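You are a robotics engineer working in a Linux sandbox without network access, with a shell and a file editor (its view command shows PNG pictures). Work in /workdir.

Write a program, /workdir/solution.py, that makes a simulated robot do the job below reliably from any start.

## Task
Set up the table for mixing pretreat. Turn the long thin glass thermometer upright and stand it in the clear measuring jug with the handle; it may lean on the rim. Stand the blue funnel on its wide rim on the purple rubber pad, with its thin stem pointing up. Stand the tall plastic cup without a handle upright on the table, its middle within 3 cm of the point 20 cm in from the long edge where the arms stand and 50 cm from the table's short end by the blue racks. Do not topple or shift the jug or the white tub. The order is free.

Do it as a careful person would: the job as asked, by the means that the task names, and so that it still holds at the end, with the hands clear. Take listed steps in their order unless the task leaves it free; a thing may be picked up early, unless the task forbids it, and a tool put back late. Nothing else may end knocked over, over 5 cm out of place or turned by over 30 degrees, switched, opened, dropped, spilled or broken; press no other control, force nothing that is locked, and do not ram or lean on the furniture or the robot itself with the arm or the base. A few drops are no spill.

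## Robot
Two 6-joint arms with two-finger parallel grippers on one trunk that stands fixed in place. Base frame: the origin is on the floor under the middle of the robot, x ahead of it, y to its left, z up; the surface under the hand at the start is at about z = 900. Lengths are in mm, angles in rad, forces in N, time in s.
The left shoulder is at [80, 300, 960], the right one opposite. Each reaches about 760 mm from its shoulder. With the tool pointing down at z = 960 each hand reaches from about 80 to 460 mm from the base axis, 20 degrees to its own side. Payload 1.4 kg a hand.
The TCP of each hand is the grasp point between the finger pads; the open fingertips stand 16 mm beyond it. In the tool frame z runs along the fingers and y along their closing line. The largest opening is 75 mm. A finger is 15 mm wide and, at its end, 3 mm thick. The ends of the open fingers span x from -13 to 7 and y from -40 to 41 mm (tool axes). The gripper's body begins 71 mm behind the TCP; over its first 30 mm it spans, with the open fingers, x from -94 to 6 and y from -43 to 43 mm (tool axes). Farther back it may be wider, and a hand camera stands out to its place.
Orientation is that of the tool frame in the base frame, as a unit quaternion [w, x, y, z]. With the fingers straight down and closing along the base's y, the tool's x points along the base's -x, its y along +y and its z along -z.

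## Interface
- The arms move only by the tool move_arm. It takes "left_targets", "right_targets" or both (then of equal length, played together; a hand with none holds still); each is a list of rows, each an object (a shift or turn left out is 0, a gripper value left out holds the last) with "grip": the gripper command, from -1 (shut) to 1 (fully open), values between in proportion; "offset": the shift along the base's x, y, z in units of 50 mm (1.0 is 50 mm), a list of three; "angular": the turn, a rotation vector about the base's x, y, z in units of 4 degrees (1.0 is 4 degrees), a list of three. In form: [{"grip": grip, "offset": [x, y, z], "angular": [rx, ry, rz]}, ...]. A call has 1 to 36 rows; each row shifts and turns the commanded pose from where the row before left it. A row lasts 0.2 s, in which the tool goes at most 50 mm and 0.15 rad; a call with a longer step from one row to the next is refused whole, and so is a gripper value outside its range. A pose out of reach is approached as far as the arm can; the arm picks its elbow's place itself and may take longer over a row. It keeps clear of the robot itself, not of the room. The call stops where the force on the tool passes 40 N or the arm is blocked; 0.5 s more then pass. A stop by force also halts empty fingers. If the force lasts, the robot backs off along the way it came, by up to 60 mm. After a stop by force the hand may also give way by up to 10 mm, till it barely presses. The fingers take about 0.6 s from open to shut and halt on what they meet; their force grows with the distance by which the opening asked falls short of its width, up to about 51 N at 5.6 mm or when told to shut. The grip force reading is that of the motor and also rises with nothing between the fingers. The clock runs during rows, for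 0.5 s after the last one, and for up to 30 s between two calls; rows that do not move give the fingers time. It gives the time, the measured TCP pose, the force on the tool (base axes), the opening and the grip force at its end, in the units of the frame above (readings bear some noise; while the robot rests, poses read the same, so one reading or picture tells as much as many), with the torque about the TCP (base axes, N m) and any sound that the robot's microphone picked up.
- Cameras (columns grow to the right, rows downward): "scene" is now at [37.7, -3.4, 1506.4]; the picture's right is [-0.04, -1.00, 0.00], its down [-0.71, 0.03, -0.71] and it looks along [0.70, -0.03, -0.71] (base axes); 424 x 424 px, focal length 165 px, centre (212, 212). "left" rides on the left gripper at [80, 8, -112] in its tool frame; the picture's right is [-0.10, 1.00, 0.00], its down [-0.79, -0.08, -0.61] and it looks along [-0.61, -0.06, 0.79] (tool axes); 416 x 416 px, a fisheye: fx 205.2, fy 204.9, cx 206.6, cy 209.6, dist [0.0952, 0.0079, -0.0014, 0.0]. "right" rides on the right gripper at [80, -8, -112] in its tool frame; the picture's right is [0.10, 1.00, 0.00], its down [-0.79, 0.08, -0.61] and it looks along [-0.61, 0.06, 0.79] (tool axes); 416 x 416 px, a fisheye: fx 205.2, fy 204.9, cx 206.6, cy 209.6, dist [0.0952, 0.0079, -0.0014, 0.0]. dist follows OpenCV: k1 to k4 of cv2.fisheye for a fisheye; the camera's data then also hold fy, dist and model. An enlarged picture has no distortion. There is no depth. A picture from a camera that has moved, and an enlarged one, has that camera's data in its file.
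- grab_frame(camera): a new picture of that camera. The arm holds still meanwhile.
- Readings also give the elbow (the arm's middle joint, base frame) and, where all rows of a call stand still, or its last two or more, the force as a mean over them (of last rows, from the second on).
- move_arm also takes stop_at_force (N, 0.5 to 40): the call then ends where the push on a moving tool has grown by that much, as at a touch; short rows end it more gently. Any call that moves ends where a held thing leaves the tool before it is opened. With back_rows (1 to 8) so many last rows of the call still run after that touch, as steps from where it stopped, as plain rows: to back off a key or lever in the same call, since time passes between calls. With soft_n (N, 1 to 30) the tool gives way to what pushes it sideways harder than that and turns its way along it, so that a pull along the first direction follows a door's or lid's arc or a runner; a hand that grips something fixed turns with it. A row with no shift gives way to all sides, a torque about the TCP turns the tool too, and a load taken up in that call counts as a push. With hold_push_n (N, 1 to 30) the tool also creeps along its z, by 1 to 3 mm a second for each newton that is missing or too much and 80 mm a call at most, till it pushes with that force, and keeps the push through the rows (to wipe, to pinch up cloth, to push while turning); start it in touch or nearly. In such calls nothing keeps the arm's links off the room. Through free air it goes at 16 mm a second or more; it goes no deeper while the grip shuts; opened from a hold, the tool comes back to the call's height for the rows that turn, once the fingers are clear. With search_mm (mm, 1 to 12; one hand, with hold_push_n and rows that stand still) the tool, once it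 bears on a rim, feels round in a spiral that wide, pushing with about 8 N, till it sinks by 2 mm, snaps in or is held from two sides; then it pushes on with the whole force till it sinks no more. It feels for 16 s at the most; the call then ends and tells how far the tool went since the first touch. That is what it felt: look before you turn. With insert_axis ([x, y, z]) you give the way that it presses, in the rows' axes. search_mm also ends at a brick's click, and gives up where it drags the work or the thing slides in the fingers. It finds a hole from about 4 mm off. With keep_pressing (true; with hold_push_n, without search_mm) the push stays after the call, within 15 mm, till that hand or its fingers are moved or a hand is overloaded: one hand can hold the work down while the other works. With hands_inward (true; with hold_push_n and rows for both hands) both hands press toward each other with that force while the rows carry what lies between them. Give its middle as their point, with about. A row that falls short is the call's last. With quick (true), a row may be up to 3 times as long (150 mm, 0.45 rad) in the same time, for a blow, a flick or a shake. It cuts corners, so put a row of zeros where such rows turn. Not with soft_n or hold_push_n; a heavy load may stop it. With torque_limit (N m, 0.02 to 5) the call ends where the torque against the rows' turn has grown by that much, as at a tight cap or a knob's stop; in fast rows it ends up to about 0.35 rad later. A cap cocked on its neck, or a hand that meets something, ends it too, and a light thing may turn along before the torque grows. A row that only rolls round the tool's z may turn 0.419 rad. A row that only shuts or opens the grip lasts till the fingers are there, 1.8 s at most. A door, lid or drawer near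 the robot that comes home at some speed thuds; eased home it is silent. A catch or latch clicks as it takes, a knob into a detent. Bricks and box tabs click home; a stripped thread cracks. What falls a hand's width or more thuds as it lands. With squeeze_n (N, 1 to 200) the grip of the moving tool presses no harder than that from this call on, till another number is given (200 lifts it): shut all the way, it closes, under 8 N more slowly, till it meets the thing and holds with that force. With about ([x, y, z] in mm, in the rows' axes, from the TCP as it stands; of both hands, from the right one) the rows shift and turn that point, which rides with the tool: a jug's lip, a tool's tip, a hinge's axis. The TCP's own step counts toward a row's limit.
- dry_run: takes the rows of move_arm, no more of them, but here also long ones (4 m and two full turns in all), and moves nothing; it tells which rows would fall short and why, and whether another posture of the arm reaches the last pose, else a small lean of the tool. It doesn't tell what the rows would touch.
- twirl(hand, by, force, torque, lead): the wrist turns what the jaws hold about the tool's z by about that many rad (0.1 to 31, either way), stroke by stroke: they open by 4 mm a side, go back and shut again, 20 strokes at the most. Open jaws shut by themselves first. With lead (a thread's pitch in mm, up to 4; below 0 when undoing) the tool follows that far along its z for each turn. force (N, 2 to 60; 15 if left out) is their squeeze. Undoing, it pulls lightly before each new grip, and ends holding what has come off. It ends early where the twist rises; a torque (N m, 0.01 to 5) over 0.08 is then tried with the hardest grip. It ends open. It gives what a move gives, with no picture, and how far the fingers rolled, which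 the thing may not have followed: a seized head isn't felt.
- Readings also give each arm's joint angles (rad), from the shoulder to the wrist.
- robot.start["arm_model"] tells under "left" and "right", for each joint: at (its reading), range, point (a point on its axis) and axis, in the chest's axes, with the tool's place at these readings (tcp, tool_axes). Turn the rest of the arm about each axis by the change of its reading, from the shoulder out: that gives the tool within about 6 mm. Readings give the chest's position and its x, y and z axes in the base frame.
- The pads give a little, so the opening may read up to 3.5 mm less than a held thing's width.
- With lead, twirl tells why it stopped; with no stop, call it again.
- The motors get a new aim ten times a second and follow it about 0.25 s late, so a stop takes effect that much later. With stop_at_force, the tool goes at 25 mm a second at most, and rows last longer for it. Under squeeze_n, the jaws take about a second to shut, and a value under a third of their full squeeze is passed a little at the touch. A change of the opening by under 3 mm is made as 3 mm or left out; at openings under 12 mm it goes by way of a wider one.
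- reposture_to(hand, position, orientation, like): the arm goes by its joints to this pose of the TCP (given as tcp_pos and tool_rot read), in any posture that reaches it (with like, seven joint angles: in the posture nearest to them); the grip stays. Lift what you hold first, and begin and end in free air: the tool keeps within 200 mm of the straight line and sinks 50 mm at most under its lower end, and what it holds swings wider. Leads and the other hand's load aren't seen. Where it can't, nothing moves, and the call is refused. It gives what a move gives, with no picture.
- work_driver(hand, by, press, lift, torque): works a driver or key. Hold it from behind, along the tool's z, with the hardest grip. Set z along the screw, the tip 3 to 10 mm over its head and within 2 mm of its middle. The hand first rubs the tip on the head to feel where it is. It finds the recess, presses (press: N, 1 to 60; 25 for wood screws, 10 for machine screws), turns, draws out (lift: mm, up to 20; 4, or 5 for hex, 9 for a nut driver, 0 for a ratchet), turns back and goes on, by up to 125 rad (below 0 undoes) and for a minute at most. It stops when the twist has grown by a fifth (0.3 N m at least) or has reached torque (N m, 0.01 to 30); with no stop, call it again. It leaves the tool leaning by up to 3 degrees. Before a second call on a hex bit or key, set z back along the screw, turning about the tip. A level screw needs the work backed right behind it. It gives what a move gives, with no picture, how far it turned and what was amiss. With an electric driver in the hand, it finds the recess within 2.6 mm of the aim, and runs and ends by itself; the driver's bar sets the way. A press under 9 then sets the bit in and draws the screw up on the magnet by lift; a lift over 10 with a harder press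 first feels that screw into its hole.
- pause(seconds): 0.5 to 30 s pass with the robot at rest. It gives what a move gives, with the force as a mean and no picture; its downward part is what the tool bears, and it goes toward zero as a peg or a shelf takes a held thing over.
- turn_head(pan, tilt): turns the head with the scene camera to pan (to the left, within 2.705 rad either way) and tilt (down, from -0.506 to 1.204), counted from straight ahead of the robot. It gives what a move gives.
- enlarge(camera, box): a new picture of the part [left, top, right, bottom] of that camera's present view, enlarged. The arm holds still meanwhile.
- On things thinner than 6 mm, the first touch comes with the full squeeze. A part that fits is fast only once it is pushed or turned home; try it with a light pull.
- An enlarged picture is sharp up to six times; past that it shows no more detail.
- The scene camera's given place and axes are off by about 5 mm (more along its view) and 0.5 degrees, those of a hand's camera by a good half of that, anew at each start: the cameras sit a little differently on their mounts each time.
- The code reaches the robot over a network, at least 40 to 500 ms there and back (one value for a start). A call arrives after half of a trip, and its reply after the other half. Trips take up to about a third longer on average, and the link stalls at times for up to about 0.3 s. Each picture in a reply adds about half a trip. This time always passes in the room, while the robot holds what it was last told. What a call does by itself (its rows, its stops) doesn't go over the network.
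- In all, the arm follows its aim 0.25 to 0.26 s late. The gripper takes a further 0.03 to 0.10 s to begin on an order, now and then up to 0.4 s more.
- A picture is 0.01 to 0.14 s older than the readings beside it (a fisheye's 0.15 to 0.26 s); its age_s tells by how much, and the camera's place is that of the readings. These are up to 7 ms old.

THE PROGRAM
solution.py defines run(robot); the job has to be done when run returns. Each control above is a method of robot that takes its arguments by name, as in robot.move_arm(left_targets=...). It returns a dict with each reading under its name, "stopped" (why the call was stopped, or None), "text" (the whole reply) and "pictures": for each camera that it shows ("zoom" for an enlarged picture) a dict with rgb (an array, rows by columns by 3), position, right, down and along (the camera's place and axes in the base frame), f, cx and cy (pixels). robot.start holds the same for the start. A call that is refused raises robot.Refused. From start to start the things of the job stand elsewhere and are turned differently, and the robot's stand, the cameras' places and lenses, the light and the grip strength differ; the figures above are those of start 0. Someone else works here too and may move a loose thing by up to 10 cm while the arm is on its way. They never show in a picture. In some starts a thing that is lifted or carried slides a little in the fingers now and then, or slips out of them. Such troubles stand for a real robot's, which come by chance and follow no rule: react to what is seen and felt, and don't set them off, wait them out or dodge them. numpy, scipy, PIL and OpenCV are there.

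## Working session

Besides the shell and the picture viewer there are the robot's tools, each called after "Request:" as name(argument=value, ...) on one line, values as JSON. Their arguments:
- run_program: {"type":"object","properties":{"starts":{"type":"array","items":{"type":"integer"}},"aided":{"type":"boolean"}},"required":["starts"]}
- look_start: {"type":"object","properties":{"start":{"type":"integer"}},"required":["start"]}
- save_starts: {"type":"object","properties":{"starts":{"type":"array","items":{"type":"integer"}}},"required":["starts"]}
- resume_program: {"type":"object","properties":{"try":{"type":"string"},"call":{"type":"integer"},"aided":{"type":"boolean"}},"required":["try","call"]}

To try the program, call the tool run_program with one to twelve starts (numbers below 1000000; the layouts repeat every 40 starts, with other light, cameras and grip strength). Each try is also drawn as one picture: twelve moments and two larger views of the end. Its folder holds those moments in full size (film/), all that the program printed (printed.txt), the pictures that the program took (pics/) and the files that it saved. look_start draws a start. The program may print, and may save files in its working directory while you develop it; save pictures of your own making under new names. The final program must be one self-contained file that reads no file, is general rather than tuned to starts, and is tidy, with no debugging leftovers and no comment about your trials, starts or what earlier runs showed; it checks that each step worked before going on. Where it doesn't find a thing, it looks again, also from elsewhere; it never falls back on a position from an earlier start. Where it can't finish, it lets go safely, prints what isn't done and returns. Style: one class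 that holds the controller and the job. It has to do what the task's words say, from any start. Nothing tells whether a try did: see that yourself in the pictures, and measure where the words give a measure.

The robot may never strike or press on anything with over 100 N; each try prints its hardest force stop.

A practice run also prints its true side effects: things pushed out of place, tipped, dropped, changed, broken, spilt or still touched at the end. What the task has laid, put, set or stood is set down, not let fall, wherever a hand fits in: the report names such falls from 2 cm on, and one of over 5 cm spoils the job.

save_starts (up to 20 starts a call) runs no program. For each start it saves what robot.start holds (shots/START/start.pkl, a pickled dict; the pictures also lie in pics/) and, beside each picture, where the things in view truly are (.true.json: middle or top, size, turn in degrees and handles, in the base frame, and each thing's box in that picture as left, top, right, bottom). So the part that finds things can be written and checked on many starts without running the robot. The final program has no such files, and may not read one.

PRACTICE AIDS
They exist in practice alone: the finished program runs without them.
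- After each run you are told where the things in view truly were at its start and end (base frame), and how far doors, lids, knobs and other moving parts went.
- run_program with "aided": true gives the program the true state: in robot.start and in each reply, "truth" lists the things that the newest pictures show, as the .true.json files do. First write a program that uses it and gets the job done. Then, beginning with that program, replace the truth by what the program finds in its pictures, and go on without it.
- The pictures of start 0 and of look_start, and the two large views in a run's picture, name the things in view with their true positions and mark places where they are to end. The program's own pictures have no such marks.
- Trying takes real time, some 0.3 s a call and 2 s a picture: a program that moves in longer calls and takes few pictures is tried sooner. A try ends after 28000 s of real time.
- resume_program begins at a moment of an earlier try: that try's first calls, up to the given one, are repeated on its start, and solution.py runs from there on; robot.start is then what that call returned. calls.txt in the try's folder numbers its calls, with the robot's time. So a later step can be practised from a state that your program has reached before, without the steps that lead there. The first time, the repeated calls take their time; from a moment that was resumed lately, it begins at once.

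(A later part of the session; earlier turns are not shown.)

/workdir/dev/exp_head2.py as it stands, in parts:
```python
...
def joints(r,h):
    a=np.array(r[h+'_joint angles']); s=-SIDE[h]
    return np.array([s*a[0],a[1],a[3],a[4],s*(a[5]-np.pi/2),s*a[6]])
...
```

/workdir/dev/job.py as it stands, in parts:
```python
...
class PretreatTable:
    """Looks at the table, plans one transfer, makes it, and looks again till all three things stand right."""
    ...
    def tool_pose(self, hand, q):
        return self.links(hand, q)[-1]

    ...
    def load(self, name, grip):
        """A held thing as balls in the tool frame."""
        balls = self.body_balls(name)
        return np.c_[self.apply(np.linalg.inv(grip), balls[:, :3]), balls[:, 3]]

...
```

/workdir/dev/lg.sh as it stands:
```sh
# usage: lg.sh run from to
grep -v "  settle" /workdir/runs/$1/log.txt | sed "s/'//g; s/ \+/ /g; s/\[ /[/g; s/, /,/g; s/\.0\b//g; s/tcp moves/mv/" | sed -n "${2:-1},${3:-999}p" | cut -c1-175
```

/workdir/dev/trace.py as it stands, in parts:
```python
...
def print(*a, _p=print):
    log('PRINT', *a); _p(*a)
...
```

```bash
cd /workdir && sh dev/lg.sh 021_start23 | sed "s/pad:.*funnel:/funnel:/; s/,jug:.*//" | tail -62
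```

```text
#47 91s sight [-0. 1.4 -2.3 2.9 -0.5 1.1] [0.4 0.3] [65. 0. 54.] mv [-0.2 -0.2 0. ] TRUE [745,36,970] y87 t0 z[900,1040]
#57 112s SURVEY {funnel: [830,-284,900],cup: [706,-14,900]} []
#57 112s SWEEP cup right 1 worth 34 D 706
#60 122s sight [-0.3 2.7 -3.6 4.1 0.9 -0.9] [-0.5 5.2] [48. 32. 46.] mv [12.6 -4.2 -17.3] TRUE [700,-10,970] y123 t0 z[900,1040]
#63 126s sight [-0.3 2.7 -3.6 4.1 1. -0.8] [-1.4 0.7] [54. 28. 38.] mv [0.3 -0.3 0.3] TRUE [700,-10,970] y123 t0 z[900,1040]
#73 148s SURVEY {funnel: [830,-284,900],cup: [649,24,900]} []
#73 148s SWEEP funnel right -1 worth 7 D 770
#76 157s sight [-0.4 3.3 -4.5 4.9 -0.8 -1.5] [-4.4 4.3] [88. 0. 88.] mv [12.3 -0.4 -19.3] TRUE [830,-271,962] y62 t0 z[900,1025]
#79 161s sight [-0.4 3.2 -4.5 4.9 -0.8 -2.1] [-1.8 -0.2] [85. 0. 83.] mv [0.1 0. 1. ] TRUE [830,-271,962] y62 t0 z[900,1025]
#89 180s SURVEY {funnel: [825,-312,900],cup: [649,24,900]} []
#89 180s SWEEP funnel right -1 worth 9 D 765
#92 190s sight [-0.3 3.4 -4.6 4.9 -0.6 -1.6] [-4.6 3.5] [90. 0. 90.] mv [12.6 -0.2 -19.8] TRUE [825,-299,962] y64 t0 z[900,1025]
#95 193s sight [-0.3 3.3 -4.5 4.8 -0.7 -1.7] [-2.3 0.8] [88. 0. 80.] mv [-0.2 -0.2 1.5] TRUE [825,-299,962] y64 t0 z[900,1025]
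#105 213s SURVEY {funnel: [819,-344,900],cup: [649,24,900]} []
#105 213s SWEEP funnel right -1 worth 11 D 761
#108 222s sight [-0.3 3.4 -4.6 4.9 -0.7 -1.5] [-4.2 3.7] [86. 0. 90.] mv [12.9 -0.6 -19.5] TRUE [819,-331,962] y66 t0 z[900,1025]
#111 226s sight [-0.4 3.2 -4.5 4.7 -0.8 -1.7] [-2.8 0.7] [89. 0. 85.] mv [-0.2 -0.1 1.6] TRUE [819,-331,962] y66 t0 z[900,1025]
#121 245s SURVEY {funnel: [818,-370,900],cup: [650,24,900]} []
#121 245s SWEEP funnel right -1 worth 10 D 761
#124 254s sight [-0.3 3.5 -4.7 4.9 -0.6 -1.4] [-4.8 3.6] [90. 0. 91.] mv [12.8 -0.9 -19.6] TRUE [817,-356,962] y67 t0 z[900,1025]
#126 256s sight [-0.3 3.3 -4.5 4.7 -0.7 -1.6] [-2.3 0.9] [88. 0. 85.] mv [-0.3 -0.2 1.6] TRUE [817,-356,962] y67 t0 z[900,1025]
#136 276s SURVEY {funnel: [807,-393,900],cup: [649,24,900]} []
#136 276s SWEEP funnel right -1 worth 12 D 752
#139 284s sight [-0.4 3.4 -4.6 4.7 -0.8 -1.5] [-5.2 3.8] [90. 0. 91.] mv [12.7 -1. -18.3] TRUE [806,-380,962] y68 t0 z[900,1025]
#143 289s sight [-0.4 3.4 -4.6 4.7 -0.9 -1.7] [-2.6 0.6] [88. 0. 81.] mv [0.1 -0.1 0.7] TRUE [806,-380,962] y68 t0 z[900,1025]
#152 306s SURVEY {funnel: [789,-411,900],cup: [650,24,900]} []
#152 306s MAKE funnel right cost 2.1 tilt 4 [-2. 0. 112.1] to [518.8 126.9 912. ]
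#155 316s sight [-0. 3. -3.9 4.1 -0.1 -1.5] [-3.3 0.1] [87. 0. 72.] mv [6.7 -1.1 -17.1] TRUE [787,-397,962] y71 t0 z[900,1025]
#158 320s sight [-0. 2.9 -3.9 4. -0.1 -1.7] [-1.7 0.3] [87. 0. 52.] mv [-0.1 -0.1 0.8] TRUE [787,-397,962] y71 t0 z[900,1025]
#161 327s shut w 14.4 16.3
#164 330s held [-5 0 -2 0 0 82] True foot [765.9 -406.7 924. ] tilt 0 w 14.4 TRUE [773,-398,986] y71 t1 z[923,1050]
#166 337s held [3 1 2 -1 0 73] True foot [510.2 117.8 935.7] tilt 1 w 14.4 TRUE [501,107,990] y145 t1 z[926,1053]
PRINT Moving the funnel: the right arm stopped: out of reach
#170 343s RECOVER None
#184 369s SURVEY {funnel: [528,107,912],cup: [650,24,900]} [funnel]
#184 369s MAKE rod right cost 0.3 tilt 90 [205. -0. 11.5] to [364.5 -44.2 905. -0. -1. 0. ]
#187 379s sight [0.1 -0. 0.1 -0.1 1. -0.3] [-0.3 1.5] [yellow] [59.] mv [0.6 -2.7 0.3] TRUE [437,-204,905] y-132 t0 z[900,911]
#189 381s sight [0.1 -0. 0.1 -0.1 1. -0.7] [-2.1 0.4] [yellow] [45.] mv [0.4 -0.2 0. ] TRUE [437,-204,905] y-132 t0 z[900,911]
#192 387s touch True [403.3 -246.6 916.5] err [0.5 0.2 0.3] calls 2
#193 387s sight [0.1 0. 0.1 -0.1 1. -0.5] [-0.3 -0.1] [yellow] [47.] mv [-0.1 0.1 0. ] TRUE [437,-204,905] y-132 t0 z[900,911]
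#194 391s shut w 9.9 27.3
#199 401s touch True [364.5 -248.4 916.5] err [0.4 -0.7 1. ] calls 2
#205 412s SURVEY {funnel: [528,107,912],cup: [649,24,900]} [funnel]
#205 412s MAKE cup right cost 1.1 tilt 26 [-0.1 47.1 138.2] to [504.5 -204.4 900. ]
#208 423s sight [-0.5 3.3 -4.8 5.2 -0. -1.8] [-7.3 3.7] [76. 68. 66.] mv [3.8 -5.6 -15.2] TRUE [644,28,970] y82 t0 z[900,1040]
#212 427s sight [-0.5 3.5 -5.1 5.5 -0.1 -1.9] [-0.1 -0.4] [64. 59. 33.] mv [0.1 0.1 -1.4] TRUE [644,28,970] y82 t0 z[900,1040]
#218 436s shut w 6.8 37.1
#221 438s held [5 1 0 -1 1 47] [-6 5 5 -8 -1 47] True foot [632.6 23.6 932.2] tilt 1 w 6.7 TRUE [629,22,1001] y80 t2 z[929,1073]
#223 442s held [-2 -1 3 -1 0 57] [-5 3 5 -7 -2 39] True foot [493.8 -204. 930.9] tilt 1 w 6.7 TRUE [485,-202,988] y56 t2 z[916,1060]
#256 491s SURVEY {funnel: [528,107,912]} [funnel]
#256 491s MAKE rod right cost 0.6 tilt 90 [205. 0. 11.5] to [490.3 -496.7 900. 0. 0. 1. ]
#259 496s sight [0. 0. -0.1 -0.2 -0. -0.4] [-0.6 0. ] [] [56.] mv [1.1 0.1 0.4] TRUE [361,-196,905] y-90 t0 z[900,911]
#262 499s sight [0. 0. -0.1 -0.2 0. -0.6] [0.4 0.5] [yellow] [49.] mv [-0.3 -0.1 -0.1] TRUE [361,-196,905] y-90 t0 z[900,911]
#265 505s touch True [366.3 -253.5 916.5] err [0.3 -1.6 0.4] calls 2
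#266 505s sight [0. 0.1 -0.1 -0.3 0.1 0. ] [-2.4 0. ] [] [59.] mv [1. -0. 0.2] TRUE [361,-196,905] y-90 t0 z[900,911]
#267 509s shut w 9.9 21.9
#271 521s jug at [490.1 -496.5] [-0.3 0.2] TRUE [501,-494,972] y-5 t0 z[900,1045]
#272 521s rod [-4.6 0.5 1.7] [6.4 -2.1] 1 end-jug [-18.8 22.2 178.4] way [-4.7 -9.9] mid [464.2 -489.3 1227.5] TRUE [475,-495,1209
#274 523s rod [0.2 -0.1 -0. ] [-0.1 0.5] 1 end-jug [-1.9 -0.9 187.6] way [-13. 0.2] mid [468.7 -497.2 1236.3] TRUE [480,-506,1217
#276 527s rod [1.5 0.9 -2. ] [-1. -0.5] 1 end-jug [-6.4 -1.3 43.8] way [-15. 0.2] mid [461.2 -497.5 1092.1] TRUE [472,-502,1072
#314 577s SURVEY {funnel: [528,107,912],cup: [511,-202,900]} [cup,funnel]
PRINT Not done: the thermometer does not stand in the jug
```

```bash
cd /workdir && ls runs/021_start23/pics | tail -42 | tr '\n' ' '; sed -n '166,184p' runs/021_start23/calls.txt | cut -c1-220; grep -A8 "^#166" runs/021_start23/log.txt | cut -c1-150; cat dev/mont.py
```

```text
325_zoom.json 325_zoom.png 326_zoom.json 326_zoom.png 327_zoom.json 327_zoom.png 328_zoom.json 328_zoom.png 329_zoom.json 329_zoom.png 330_zoom.json 330_zoom.png 331_zoom.json 331_zoom.png 332_zoom.json 332_zoom.png 333_zoom.json 333_zoom.png 334_zoom.json 334_zoom.png 335_zoom.json 335_zoom.png 336_zoom.json 336_zoom.png 337_zoom.json 337_zoom.png 338_zoom.json 338_zoom.png 339_zoom.json 339_zoom.png 342_left.json 342_left.png 344_left.json 344_left.png 346_left.json 346_left.png 349_right.json 349_right.png 351_right.json 351_right.png 353_right.json 353_right.png 166 337.2 s grab_frame
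167 338.9 s move_arm
168 340.3 s move_arm
169 341.5 s move_arm
170 343.0 s move_arm
171 349.6 s move_arm
172 351.2 s move_arm
173 353.2 s move_arm
174 354.3 s move_arm
175 356.3 s move_arm
176 358.1 s move_arm
177 359.2 s move_arm
178 361.6 s move_arm
179 363.0 s move_arm
180 368.5 s move_arm
181 369.3 s reposture_to
182 369.4 s enlarge
183 369.6 s enlarge
184 369.8 s enlarge
#166 337s   held [ 3  1  2 -1  0 73] True foot [510.2 117.8 935.7] tilt 1 w 14.4 TRUE [501.0, 107.0, 990.0] y145.0 t1 z[926.0, 1053.0]
#167 339s     settle [ 519.1  126.1 1035.9] err [ 0.3 -0.6  0.6] calls 1
#169 342s     settle [ 519.1  126.1 1024.4] err [ 2.  -0.4 10.3] calls 2
PRINT Moving the funnel: the right arm stopped: out of reach
#170 343s RECOVER None
#174 354s     settle [ 783.1 -410.8 1023.9] err [-12.2   2.4  12.8] calls 3
#176 358s     settle [ 783.1 -410.8 1012.4] err [-10.2   0.    9.2] calls 2
#179 363s     settle [ 736.6 -389.7 1032.4] err [-4.1 -0.1 -3. ] calls 2
#184 369s SURVEY {'pad': [518, 127, 912, 3, 100, 0], 'jug': [490, -497, 900], 'tub': [1012, -35, 900], 'rod': [542, -95, 905, -66, -75, 0], 'funnel': 
import sys
from PIL import Image, ImageDraw
out=sys.argv[1]; cols=int(sys.argv[2]); sz=int(sys.argv[3]); fs=sys.argv[4:]
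W=Image.new('RGB',(sz*cols,sz*((len(fs)+cols-1)//cols)))
for i,f in enumerate(fs):
    im=Image.open(f).convert('RGB'); k=sz/max(im.size); im=im.resize((int(im.size[0]*k),int(im.size[1]*k)),Image.LANCZOS)
    ImageDraw.Draw(im).text((3,3),f.replace('runs/','').replace('pics/','')[-34:],fill=(255,0,0))
    W.paste(im,(sz*(i%cols),sz*(i//cols)))
W.save(out)
```

View /workdir/runs/021_start23/film.png

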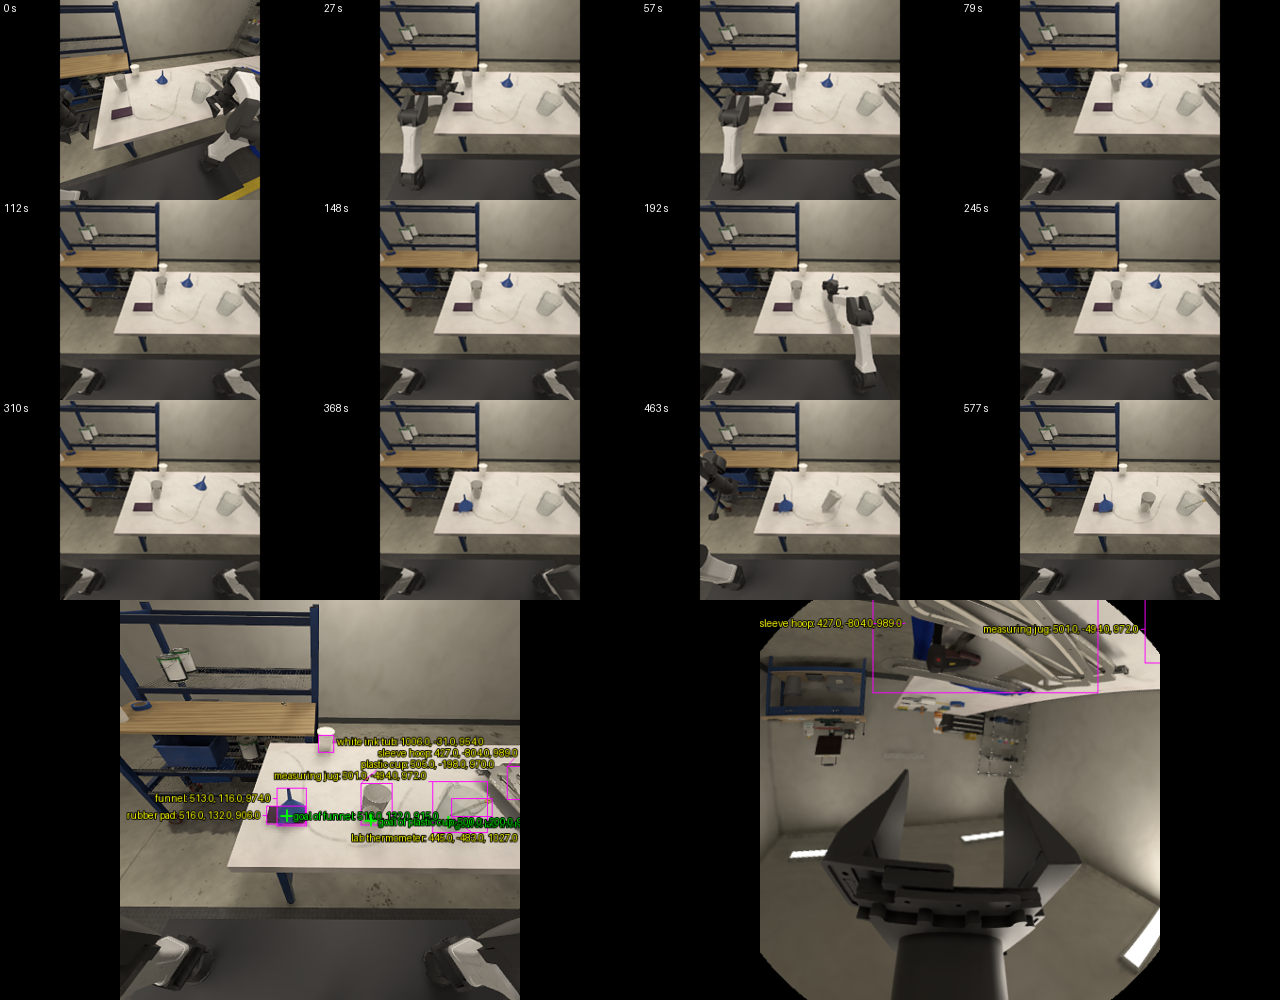

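```bash
cd /workdir && ls runs/021_start23/film; ls runs/021_start23/pics/*.png | sed 's/.*\///' | tail -52 | tr '\n' ' '; grep -A8 "^#223" runs/021_start23/log.txt | cut -c1-190;  grep -A8 "^#276" runs/021_start23/log.txt | cut -c1-190; cd runs/021_start23; python3 ../../dev/mont.py ../../m.png 3 420 film/$(ls film | sed -n 11p) pics/339_zoom.png pics/353_right.png pics/351_right.png pics/349_right.png pics/346_left.png
```

```text
00_0s.png
01_27s.png
02_57s.png
03_79s.png
04_112s.png
05_148s.png
06_192s.png
07_245s.png
08_310s.png
09_368s.png
10_463s.png
11_577s.png
240_zoom.png 243_right.png 247_right.png 257_right.png 259_right.png 266_zoom.png 267_zoom.png 268_zoom.png 269_zoom.png 270_zoom.png 271_zoom.png 272_zoom.png 273_zoom.png 274_zoom.png 275_zoom.png 276_zoom.png 277_zoom.png 278_zoom.png 281_left.png 283_left.png 285_left.png 288_right.png 290_right.png 292_right.png 297_right.png 300_right.png 304_right.png 310_zoom.png 311_zoom.png 313_zoom.png 315_zoom.png 325_zoom.png 326_zoom.png 327_zoom.png 328_zoom.png 329_zoom.png 330_zoom.png 331_zoom.png 332_zoom.png 333_zoom.png 334_zoom.png 335_zoom.png 336_zoom.png 337_zoom.png 338_zoom.png 339_zoom.png 342_left.png 344_left.png 346_left.png 349_right.png 351_right.png 353_right.png #223 442s   held [-2 -1  3 -1  0 57] [-5  3  5 -7 -2 39] True foot [ 493.8 -204.   930.9] tilt 1 w 6.7 TRUE [485.0, -202.0, 988.0] y56.0 t2 z[916.0, 1060.0]
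#224 445s     settle [ 486.5 -160.1 1043.9] err [-0.6  1.1  2.7] calls 1
#226 447s     settle [ 486.5 -160.1 1032.4] err [ 3.2  0.7 12.4] calls 2
#228 450s     settle [ 474.5 -164.6 1059.9] err [-0.5 -1.1 -2.5] calls 1
#256 491s SURVEY {'pad': [518, 128, 912, 3, 100, 0], 'jug': [490, -497, 900], 'tub': [1012, -35, 900], 'rod': [367, -49, 905, 0, -100, 0], 'funnel': [528, 107, 912]} ['funnel']
#256 491s MAKE rod right cost 0.6 tilt 90 [205.    0.   11.5] to [ 490.3 -496.7  900.     0.     0.     1. ]
#259 496s   sight [ 0.   0.  -0.1 -0.2 -0.  -0.4] [-0.6  0. ] [] [56.] tcp moves [1.1 0.1 0.4] TRUE [361.0, -196.0, 905.0] y-90.0 t0 z[900.0, 911.0]
#261 499s     settle [ 356.  -255.5  956.5] err [ 1.8  0.2 -0. ] calls 2
#262 499s   sight [ 0.   0.  -0.1 -0.2  0.  -0.6] [0.4 0.5] ['yellow'] [49.] tcp moves [-0.3 -0.1 -0.1] TRUE [361.0, -196.0, 905.0] y-90.0 t0 z[900.0, 911.0]
#276 527s   rod [ 1.5  0.9 -2. ] [-1.  -0.5] 1 end-jug [-6.4 -1.3 43.8] way [-15.    0.2] mid [ 461.2 -497.5 1092.1] TRUE [472.0, -502.0, 1072.0
#279 531s     settle [ 430.3 -491.5 1122.1] err [-0.4  0.5  4.9] calls 3
#281 533s     settle [ 430.3 -491.5 1109.1] err [-1.4 -0.3 15. ] calls 2
#314 577s SURVEY {'pad': [518, 128, 912, 3, 100, 0], 'jug': [490, -497, 900], 'tub': [1012, -35, 900], 'funnel': [528, 107, 912], 'cup': [511, -202, 900]} ['cup', 'funnel']
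PRINT Not done: the thermometer does not stand in the jug
```

View /workdir/m.png

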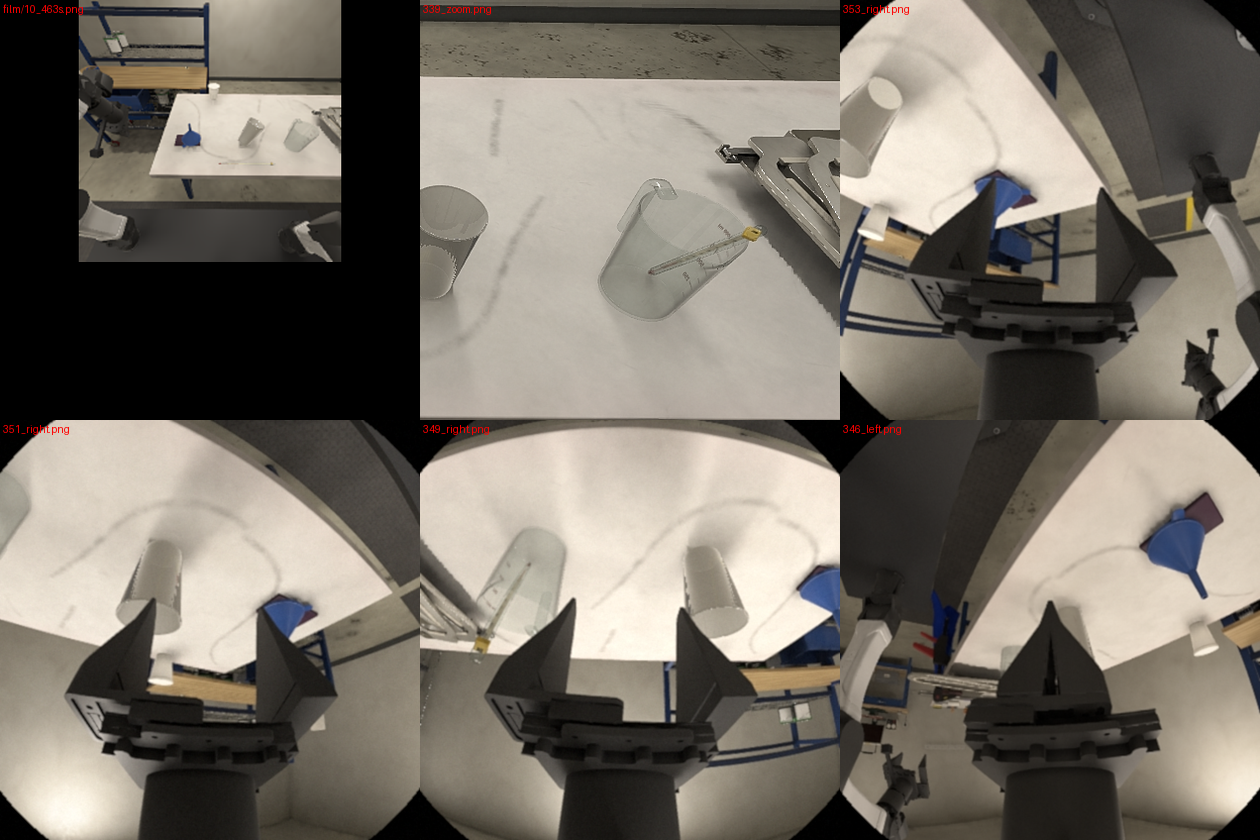

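```bash
cd /workdir/runs/021_start23; sed -n '222,256p' calls.txt | awk '{printf "%s:%s:%s ",$1,$2,substr($4,1,4)}'; python3 ../../dev/mont.py ../../m.png 4 330 pics/257_right.png pics/259_right.png pics/266_zoom.png pics/269_zoom.png pics/270_zoom.png pics/273_zoom.png pics/278_zoom.png pics/283_left.png pics/285_left.png pics/288_right.png pics/290_right.png pics/310_zoom.png
```

```text
222:442.5:move 223:442.6:grab 224:445.1:move 225:446.4:move 226:447.4:move 227:448.6:move 228:450.4:move 229:455.1:move 230:455.2:enla 231:455.4:enla 232:455.5:enla 233:457.0:enla 234:457.2:enla 235:457.3:enla 236:457.5:enla 237:457.6:enla 238:457.8:enla 239:458.0:enla 240:458.2:enla 241:458.3:enla 242:458.5:enla 243:462.7:move 244:462.8:grab 245:465.7:move 246:465.8:grab 247:468.5:move 248:468.6:grab 249:474.8:move 250:478.4:move 251:478.5:grab 252:481.3:move 253:481.4:grab 254:484.2:move 255:484.3:grab 256:490.8:move 
```

View /workdir/m.png

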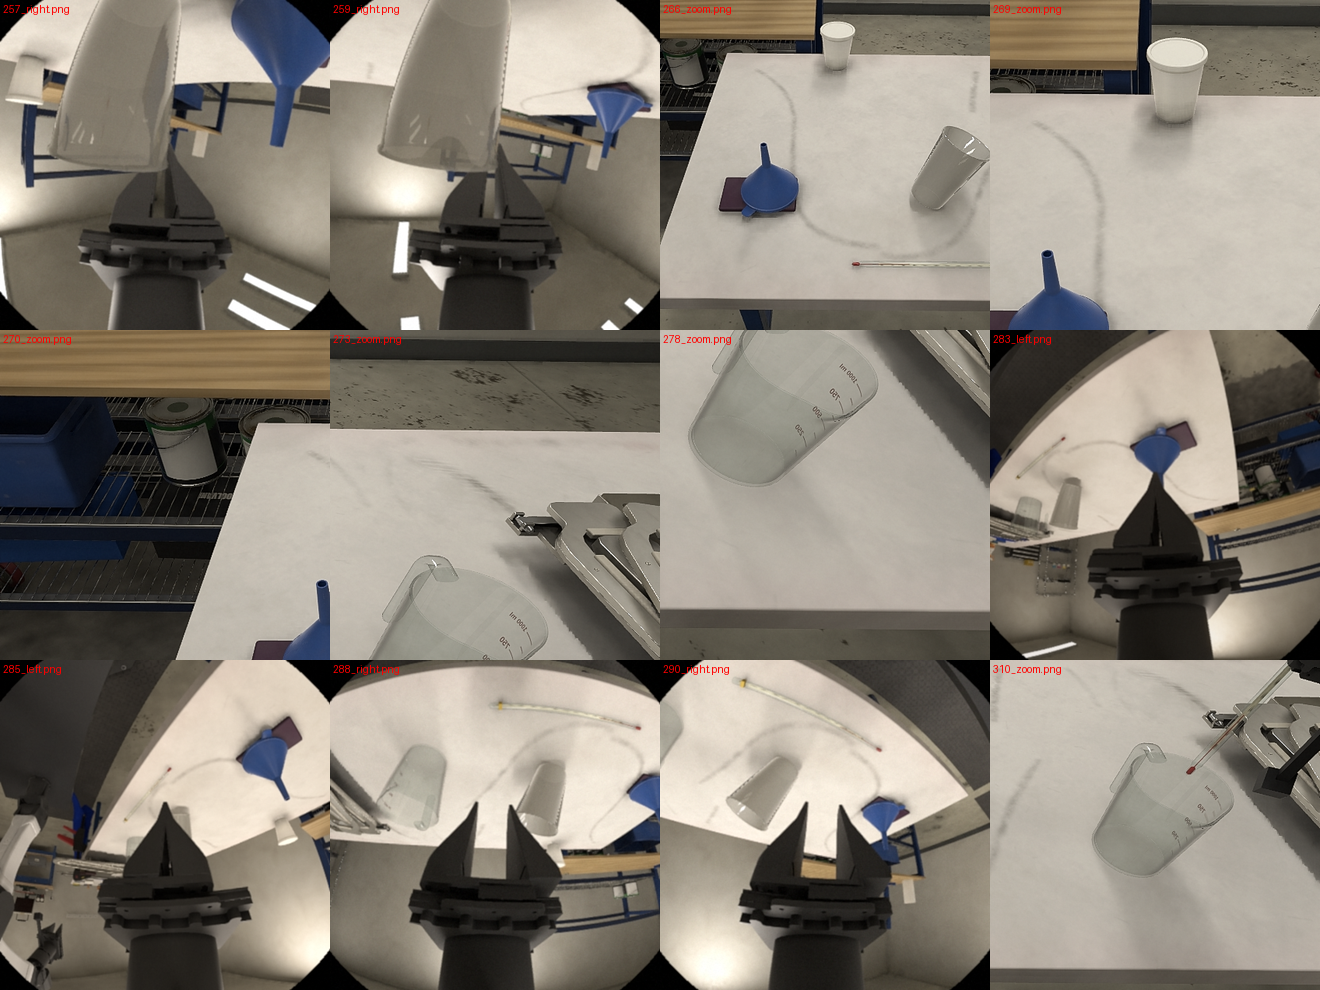

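```bash
cd /workdir && cat > solution.py <<'E'
def run(robot):
    r=robot.move_arm(right_targets=[{'grip':0.33},{}],squeeze_n=200); print(r['text'][:900])
E
python3 - <<'E'
import pickle,numpy as np
np.set_printoptions(precision=3,suppress=True,linewidth=200)
for n,h,q0,aim,q1,f,w in pickle.load(open('runs/021_start23/joints.pkl','rb')):
    if 164<n<172: print(n,'aim',aim,'got-aim',(q1-aim),np.round(f))
for n,h,q0,aim,q1,f,w in pickle.load(open('runs/021_start22/joints.pkl','rb')):
    if 19<n<29: print(n,'aim',aim,'got-aim',(q1-aim),np.round(f))
E
```

```text
165 aim [ 0.737  0.418  1.741 -0.565 -0.049  0.025] got-aim [-0.    -0.006  0.017 -0.013  0.012  0.003] [-7. -7. -2.]
167 aim [ 0.736  0.489  1.685 -0.555 -0.047  0.026] got-aim [ 0.001 -0.009  0.008 -0.01   0.007  0.   ] [-5. -4.  0.]
168 aim [ 0.736  0.505  1.72  -0.606 -0.047  0.027] got-aim [ 0.001 -0.016 -0.013 -0.003  0.005 -0.003] [-0. -2.  1.]
169 aim [ 0.736  0.513  1.728 -0.595 -0.052  0.029] got-aim [-0.001 -0.023 -0.016 -0.026  0.01  -0.005] [-3. -3.  3.]
171 aim [-0.046  0.968  0.848 -0.224  0.478  0.065] got-aim [ 0.004 -0.027  0.147 -0.123 -0.012 -0.   ] [-16.   2.  -1.]
20 aim [-0.314  1.016  1.294 -0.612 -0.044  1.539] got-aim [-0.004 -0.018  0.017 -0.009 -0.003  0.009] [-10.   2.   2.]
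21 aim [-0.311  1.026  1.283 -0.608 -0.042  1.531] got-aim [-0.001 -0.015  0.014 -0.008 -0.     0.005] [-10.   3.   2.]
23 aim [-0.295  1.435  0.449 -0.19  -0.026  1.539] got-aim [-0.005  0.008 -0.023  0.024 -0.005 -0.001] [-4.  0.  1.]
24 aim [-0.295  1.433  0.426 -0.186 -0.026  1.538] got-aim [-0.005  0.012 -0.012  0.008 -0.005  0.   ] [ 8. -3. -2.]
25 aim [nan nan nan nan nan nan] got-aim [nan nan nan nan nan nan] [-9.  2.  1.]
26 aim [-0.277  1.415  0.469 -0.205 -0.008  1.541] got-aim [-0.004  0.004  0.006 -0.001 -0.008 -0.003] [ 4. -1. -1.]
27 aim [-0.252  1.265  0.773 -0.358  0.017  1.543] got-aim [-0.008 -0.001  0.019 -0.024 -0.001 -0.007] [ 4. -2. -2.]
28 aim [-0.29   0.982  1.339 -0.641 -0.021  1.54 ] got-aim [ 0.002  0.015 -0.007  0.011  0.004 -0.004] [ 7. -2. -2.]
```

Request:
resume_program(try="runs/021_start23", call=169)

```text
start 23: the program ran to its end; ended at 343 s after 1 calls; force stops 0; side effects: none; picture: runs/022_start23/film.png
truly, at the start (base frame, mm): lab thermometer middle [437.0, -204.0, 905.0], turned -132.0 degrees; measuring jug middle [501.0, -494.0, 972.0], turned -5.0 degrees; funnel middle [830.0, -271.0, 962.0], turned 62.0 degrees; rubber pad middle [516.0, 132.0, 906.0], turned -90.0 degrees; plastic cup middle [796.0, 115.0, 970.0], turned 32.0 degrees; white table far end top [680.0, -220.0, 900.0], turned 0.0 degrees; white ink tub middle [1006.0, -31.0, 954.0], turned 98.0 degrees; sleeve hoop middle [427.0, -804.0, 989.0], turned -16.0 degrees; sleeve hoop middle [443.0, -810.0, 974.0], turned 0.0 degrees
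truly, at the end (base frame, mm): lab thermometer middle [437.0, -204.0, 905.0], turned -132.0 degrees; measuring jug middle [501.0, -494.0, 972.0], turned -5.0 degrees; funnel middle [513.0, 116.0, 974.0], turned 146.0 degrees; rubber pad middle [516.0, 132.0, 906.0], turned -90.0 degrees; plastic cup middle [644.0, 28.0, 970.0], turned 82.0 degrees; white table far end top [680.0, -220.0, 900.0], turned 0.0 degrees; white ink tub middle [1006.0, -31.0, 954.0], turned 98.0 degrees
truly, parts that move: second cuff lock turns from 0 (shut) to 100 (open) degrees: -1 at the start, -1 to -1 on the way, -1 at the end
clock: 342.9
left_tcp_pos: [167.7, 587.9, 1298.8]
left_tool_rot: [0.497, -0.463, 0.652, 0.337]
left_contact_force: [0.2, 0.5, -0.4]
left_mean force: [-0.35, 0.14, 0.03]
left_torque: [0.0, -0.02, -0.02]
left_width: 0.0
left_gripper_force: 42.1
left_joint angles: [-1.216, -0.332, 0.0, 1.234, 0.951, 1.567, 0.021]
left_elbow: [37.1, 238.2, 1210.1]
right_tcp_pos: [512.8, 119.6, 1052.6]
right_tool_rot: [0.65, -0.259, 0.659, 0.275]
right_contact_force: [-0.4, -0.3, 0.4]
right_mean force: [0.23, -0.45, 0.11]
right_torque: [0.01, -0.05, -0.01]
right_width: 49.3
right_gripper_force: 0.0
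right_joint angles: [0.735, 0.489, 0.0, 1.712, -0.627, 1.531, 0.026]
right_elbow: [167.0, -204.1, 1192.9]
right hand out of reach, approached as far as the arm can: row 1 (row 1: the arm can't take that pose from this posture; short by 0.0 mm and 0.07 rad)
right joints allow a turn about the tool's z of: [1.92, -1.
```

```bash
cd /workdir && cat > dev/t26.py <<'E'
import sys,pickle,numpy as np
np.set_printoptions(precision=3,suppress=True,linewidth=200)
exec(open('dev/job.py').read()); J=PretreatTable.__new__(PretreatTable)
for arg in sys.argv[1:]:
    run,a,b=arg.split(':')
    for n,h,q0,aim,q1,f,w in pickle.load(open(f'runs/{run}/joints.pkl','rb')):
        if int(a)<=n<=int(b): print(n,'z before %.1f'%J.tool_pose(h,q0)[2,3],'aim %.1f'%J.tool_pose(h,aim)[2,3],'got-aim',(J.tool_pose(h,q1)-J.tool_pose(h,aim))[:3,3].round(1),(q1-aim),np.round(f),w)
E
python3 dev/t26.py 021_start23:167:169 021_start23:224:229 021_start23:279:286
```

```text
167 z before 1064.2 aim 1048.2 got-aim [-0.8 -1.3  3.7] [ 0.001 -0.009  0.008 -0.01   0.007  0.   ] [-5. -4.  0.] 14.4
168 z before 1051.9 aim 1033.9 got-aim [ 0.8  0.5 16.6] [ 0.001 -0.016 -0.013 -0.003  0.005 -0.003] [-0. -2.  1.] 14.4
169 z before 1050.4 aim 1023.0 got-aim [ 3.1 -0.2 27.3] [-0.001 -0.023 -0.016 -0.026  0.01  -0.005] [-3. -3.  3.] 14.4
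224 z before 1069.7 aim 1044.1 got-aim [-1.1  0.8  7.6] [-0.    -0.016 -0.001 -0.003 -0.006  0.005] [2. 1. 4.] 6.7
225 z before 1051.6 aim 1032.8 got-aim [ 2.2  1.4 18.4] [ 0.001 -0.022 -0.014 -0.014 -0.002 -0.002] [ 0. -0.  5.] 6.7
226 z before 1051.2 aim 1019.5 got-aim [ 5.6  1.9 30.7] [-0.002 -0.035 -0.019 -0.037 -0.006 -0.005] [-5. -1.  4.] 6.7
228 z before 1030.7 aim 1068.9 got-aim [ 0.1 -1.  -7.4] [-0.003  0.007  0.014 -0.008 -0.003 -0.003] [-0.  0. -3.] 27.5
229 z before 1061.5 aim 1300.7 got-aim [ 1.4 -3.6 -1.8] [-0.001  0.008  0.003 -0.007 -0.004 -0.003] [ 2. -1.  1.] 27.5
279 z before 1126.2 aim 1105.4 got-aim [-1.   0.7 20.1] [-0.001 -0.014 -0.011 -0.038 -0.004  0.001] [-1.  1. -1.] 9.9
280 z before 1125.6 aim 1103.0 got-aim [-1.1  0.8 21.3] [-0.001 -0.02  -0.018 -0.02  -0.004  0.002] [0. 0. 4.] 9.9
281 z before 1124.4 aim 1086.4 got-aim [-1.5  0.3 36.3] [-0.003 -0.023 -0.02  -0.074 -0.005  0.002] [-1.  1.  6.] 9.9
284 z before 1092.4 aim 1073.7 got-aim [ 1.3 -1.1  4. ] [-0.008  0.006 -0.011 -0.002 -0.012  0.005] [ 2. -3.  2.] 74.5
285 z before 1077.8 aim 1289.7 got-aim [0.7 0.  0.8] [ 0.006 -0.005  0.007 -0.01   0.005 -0.006] [ 0.  2. -6.] 74.5
```

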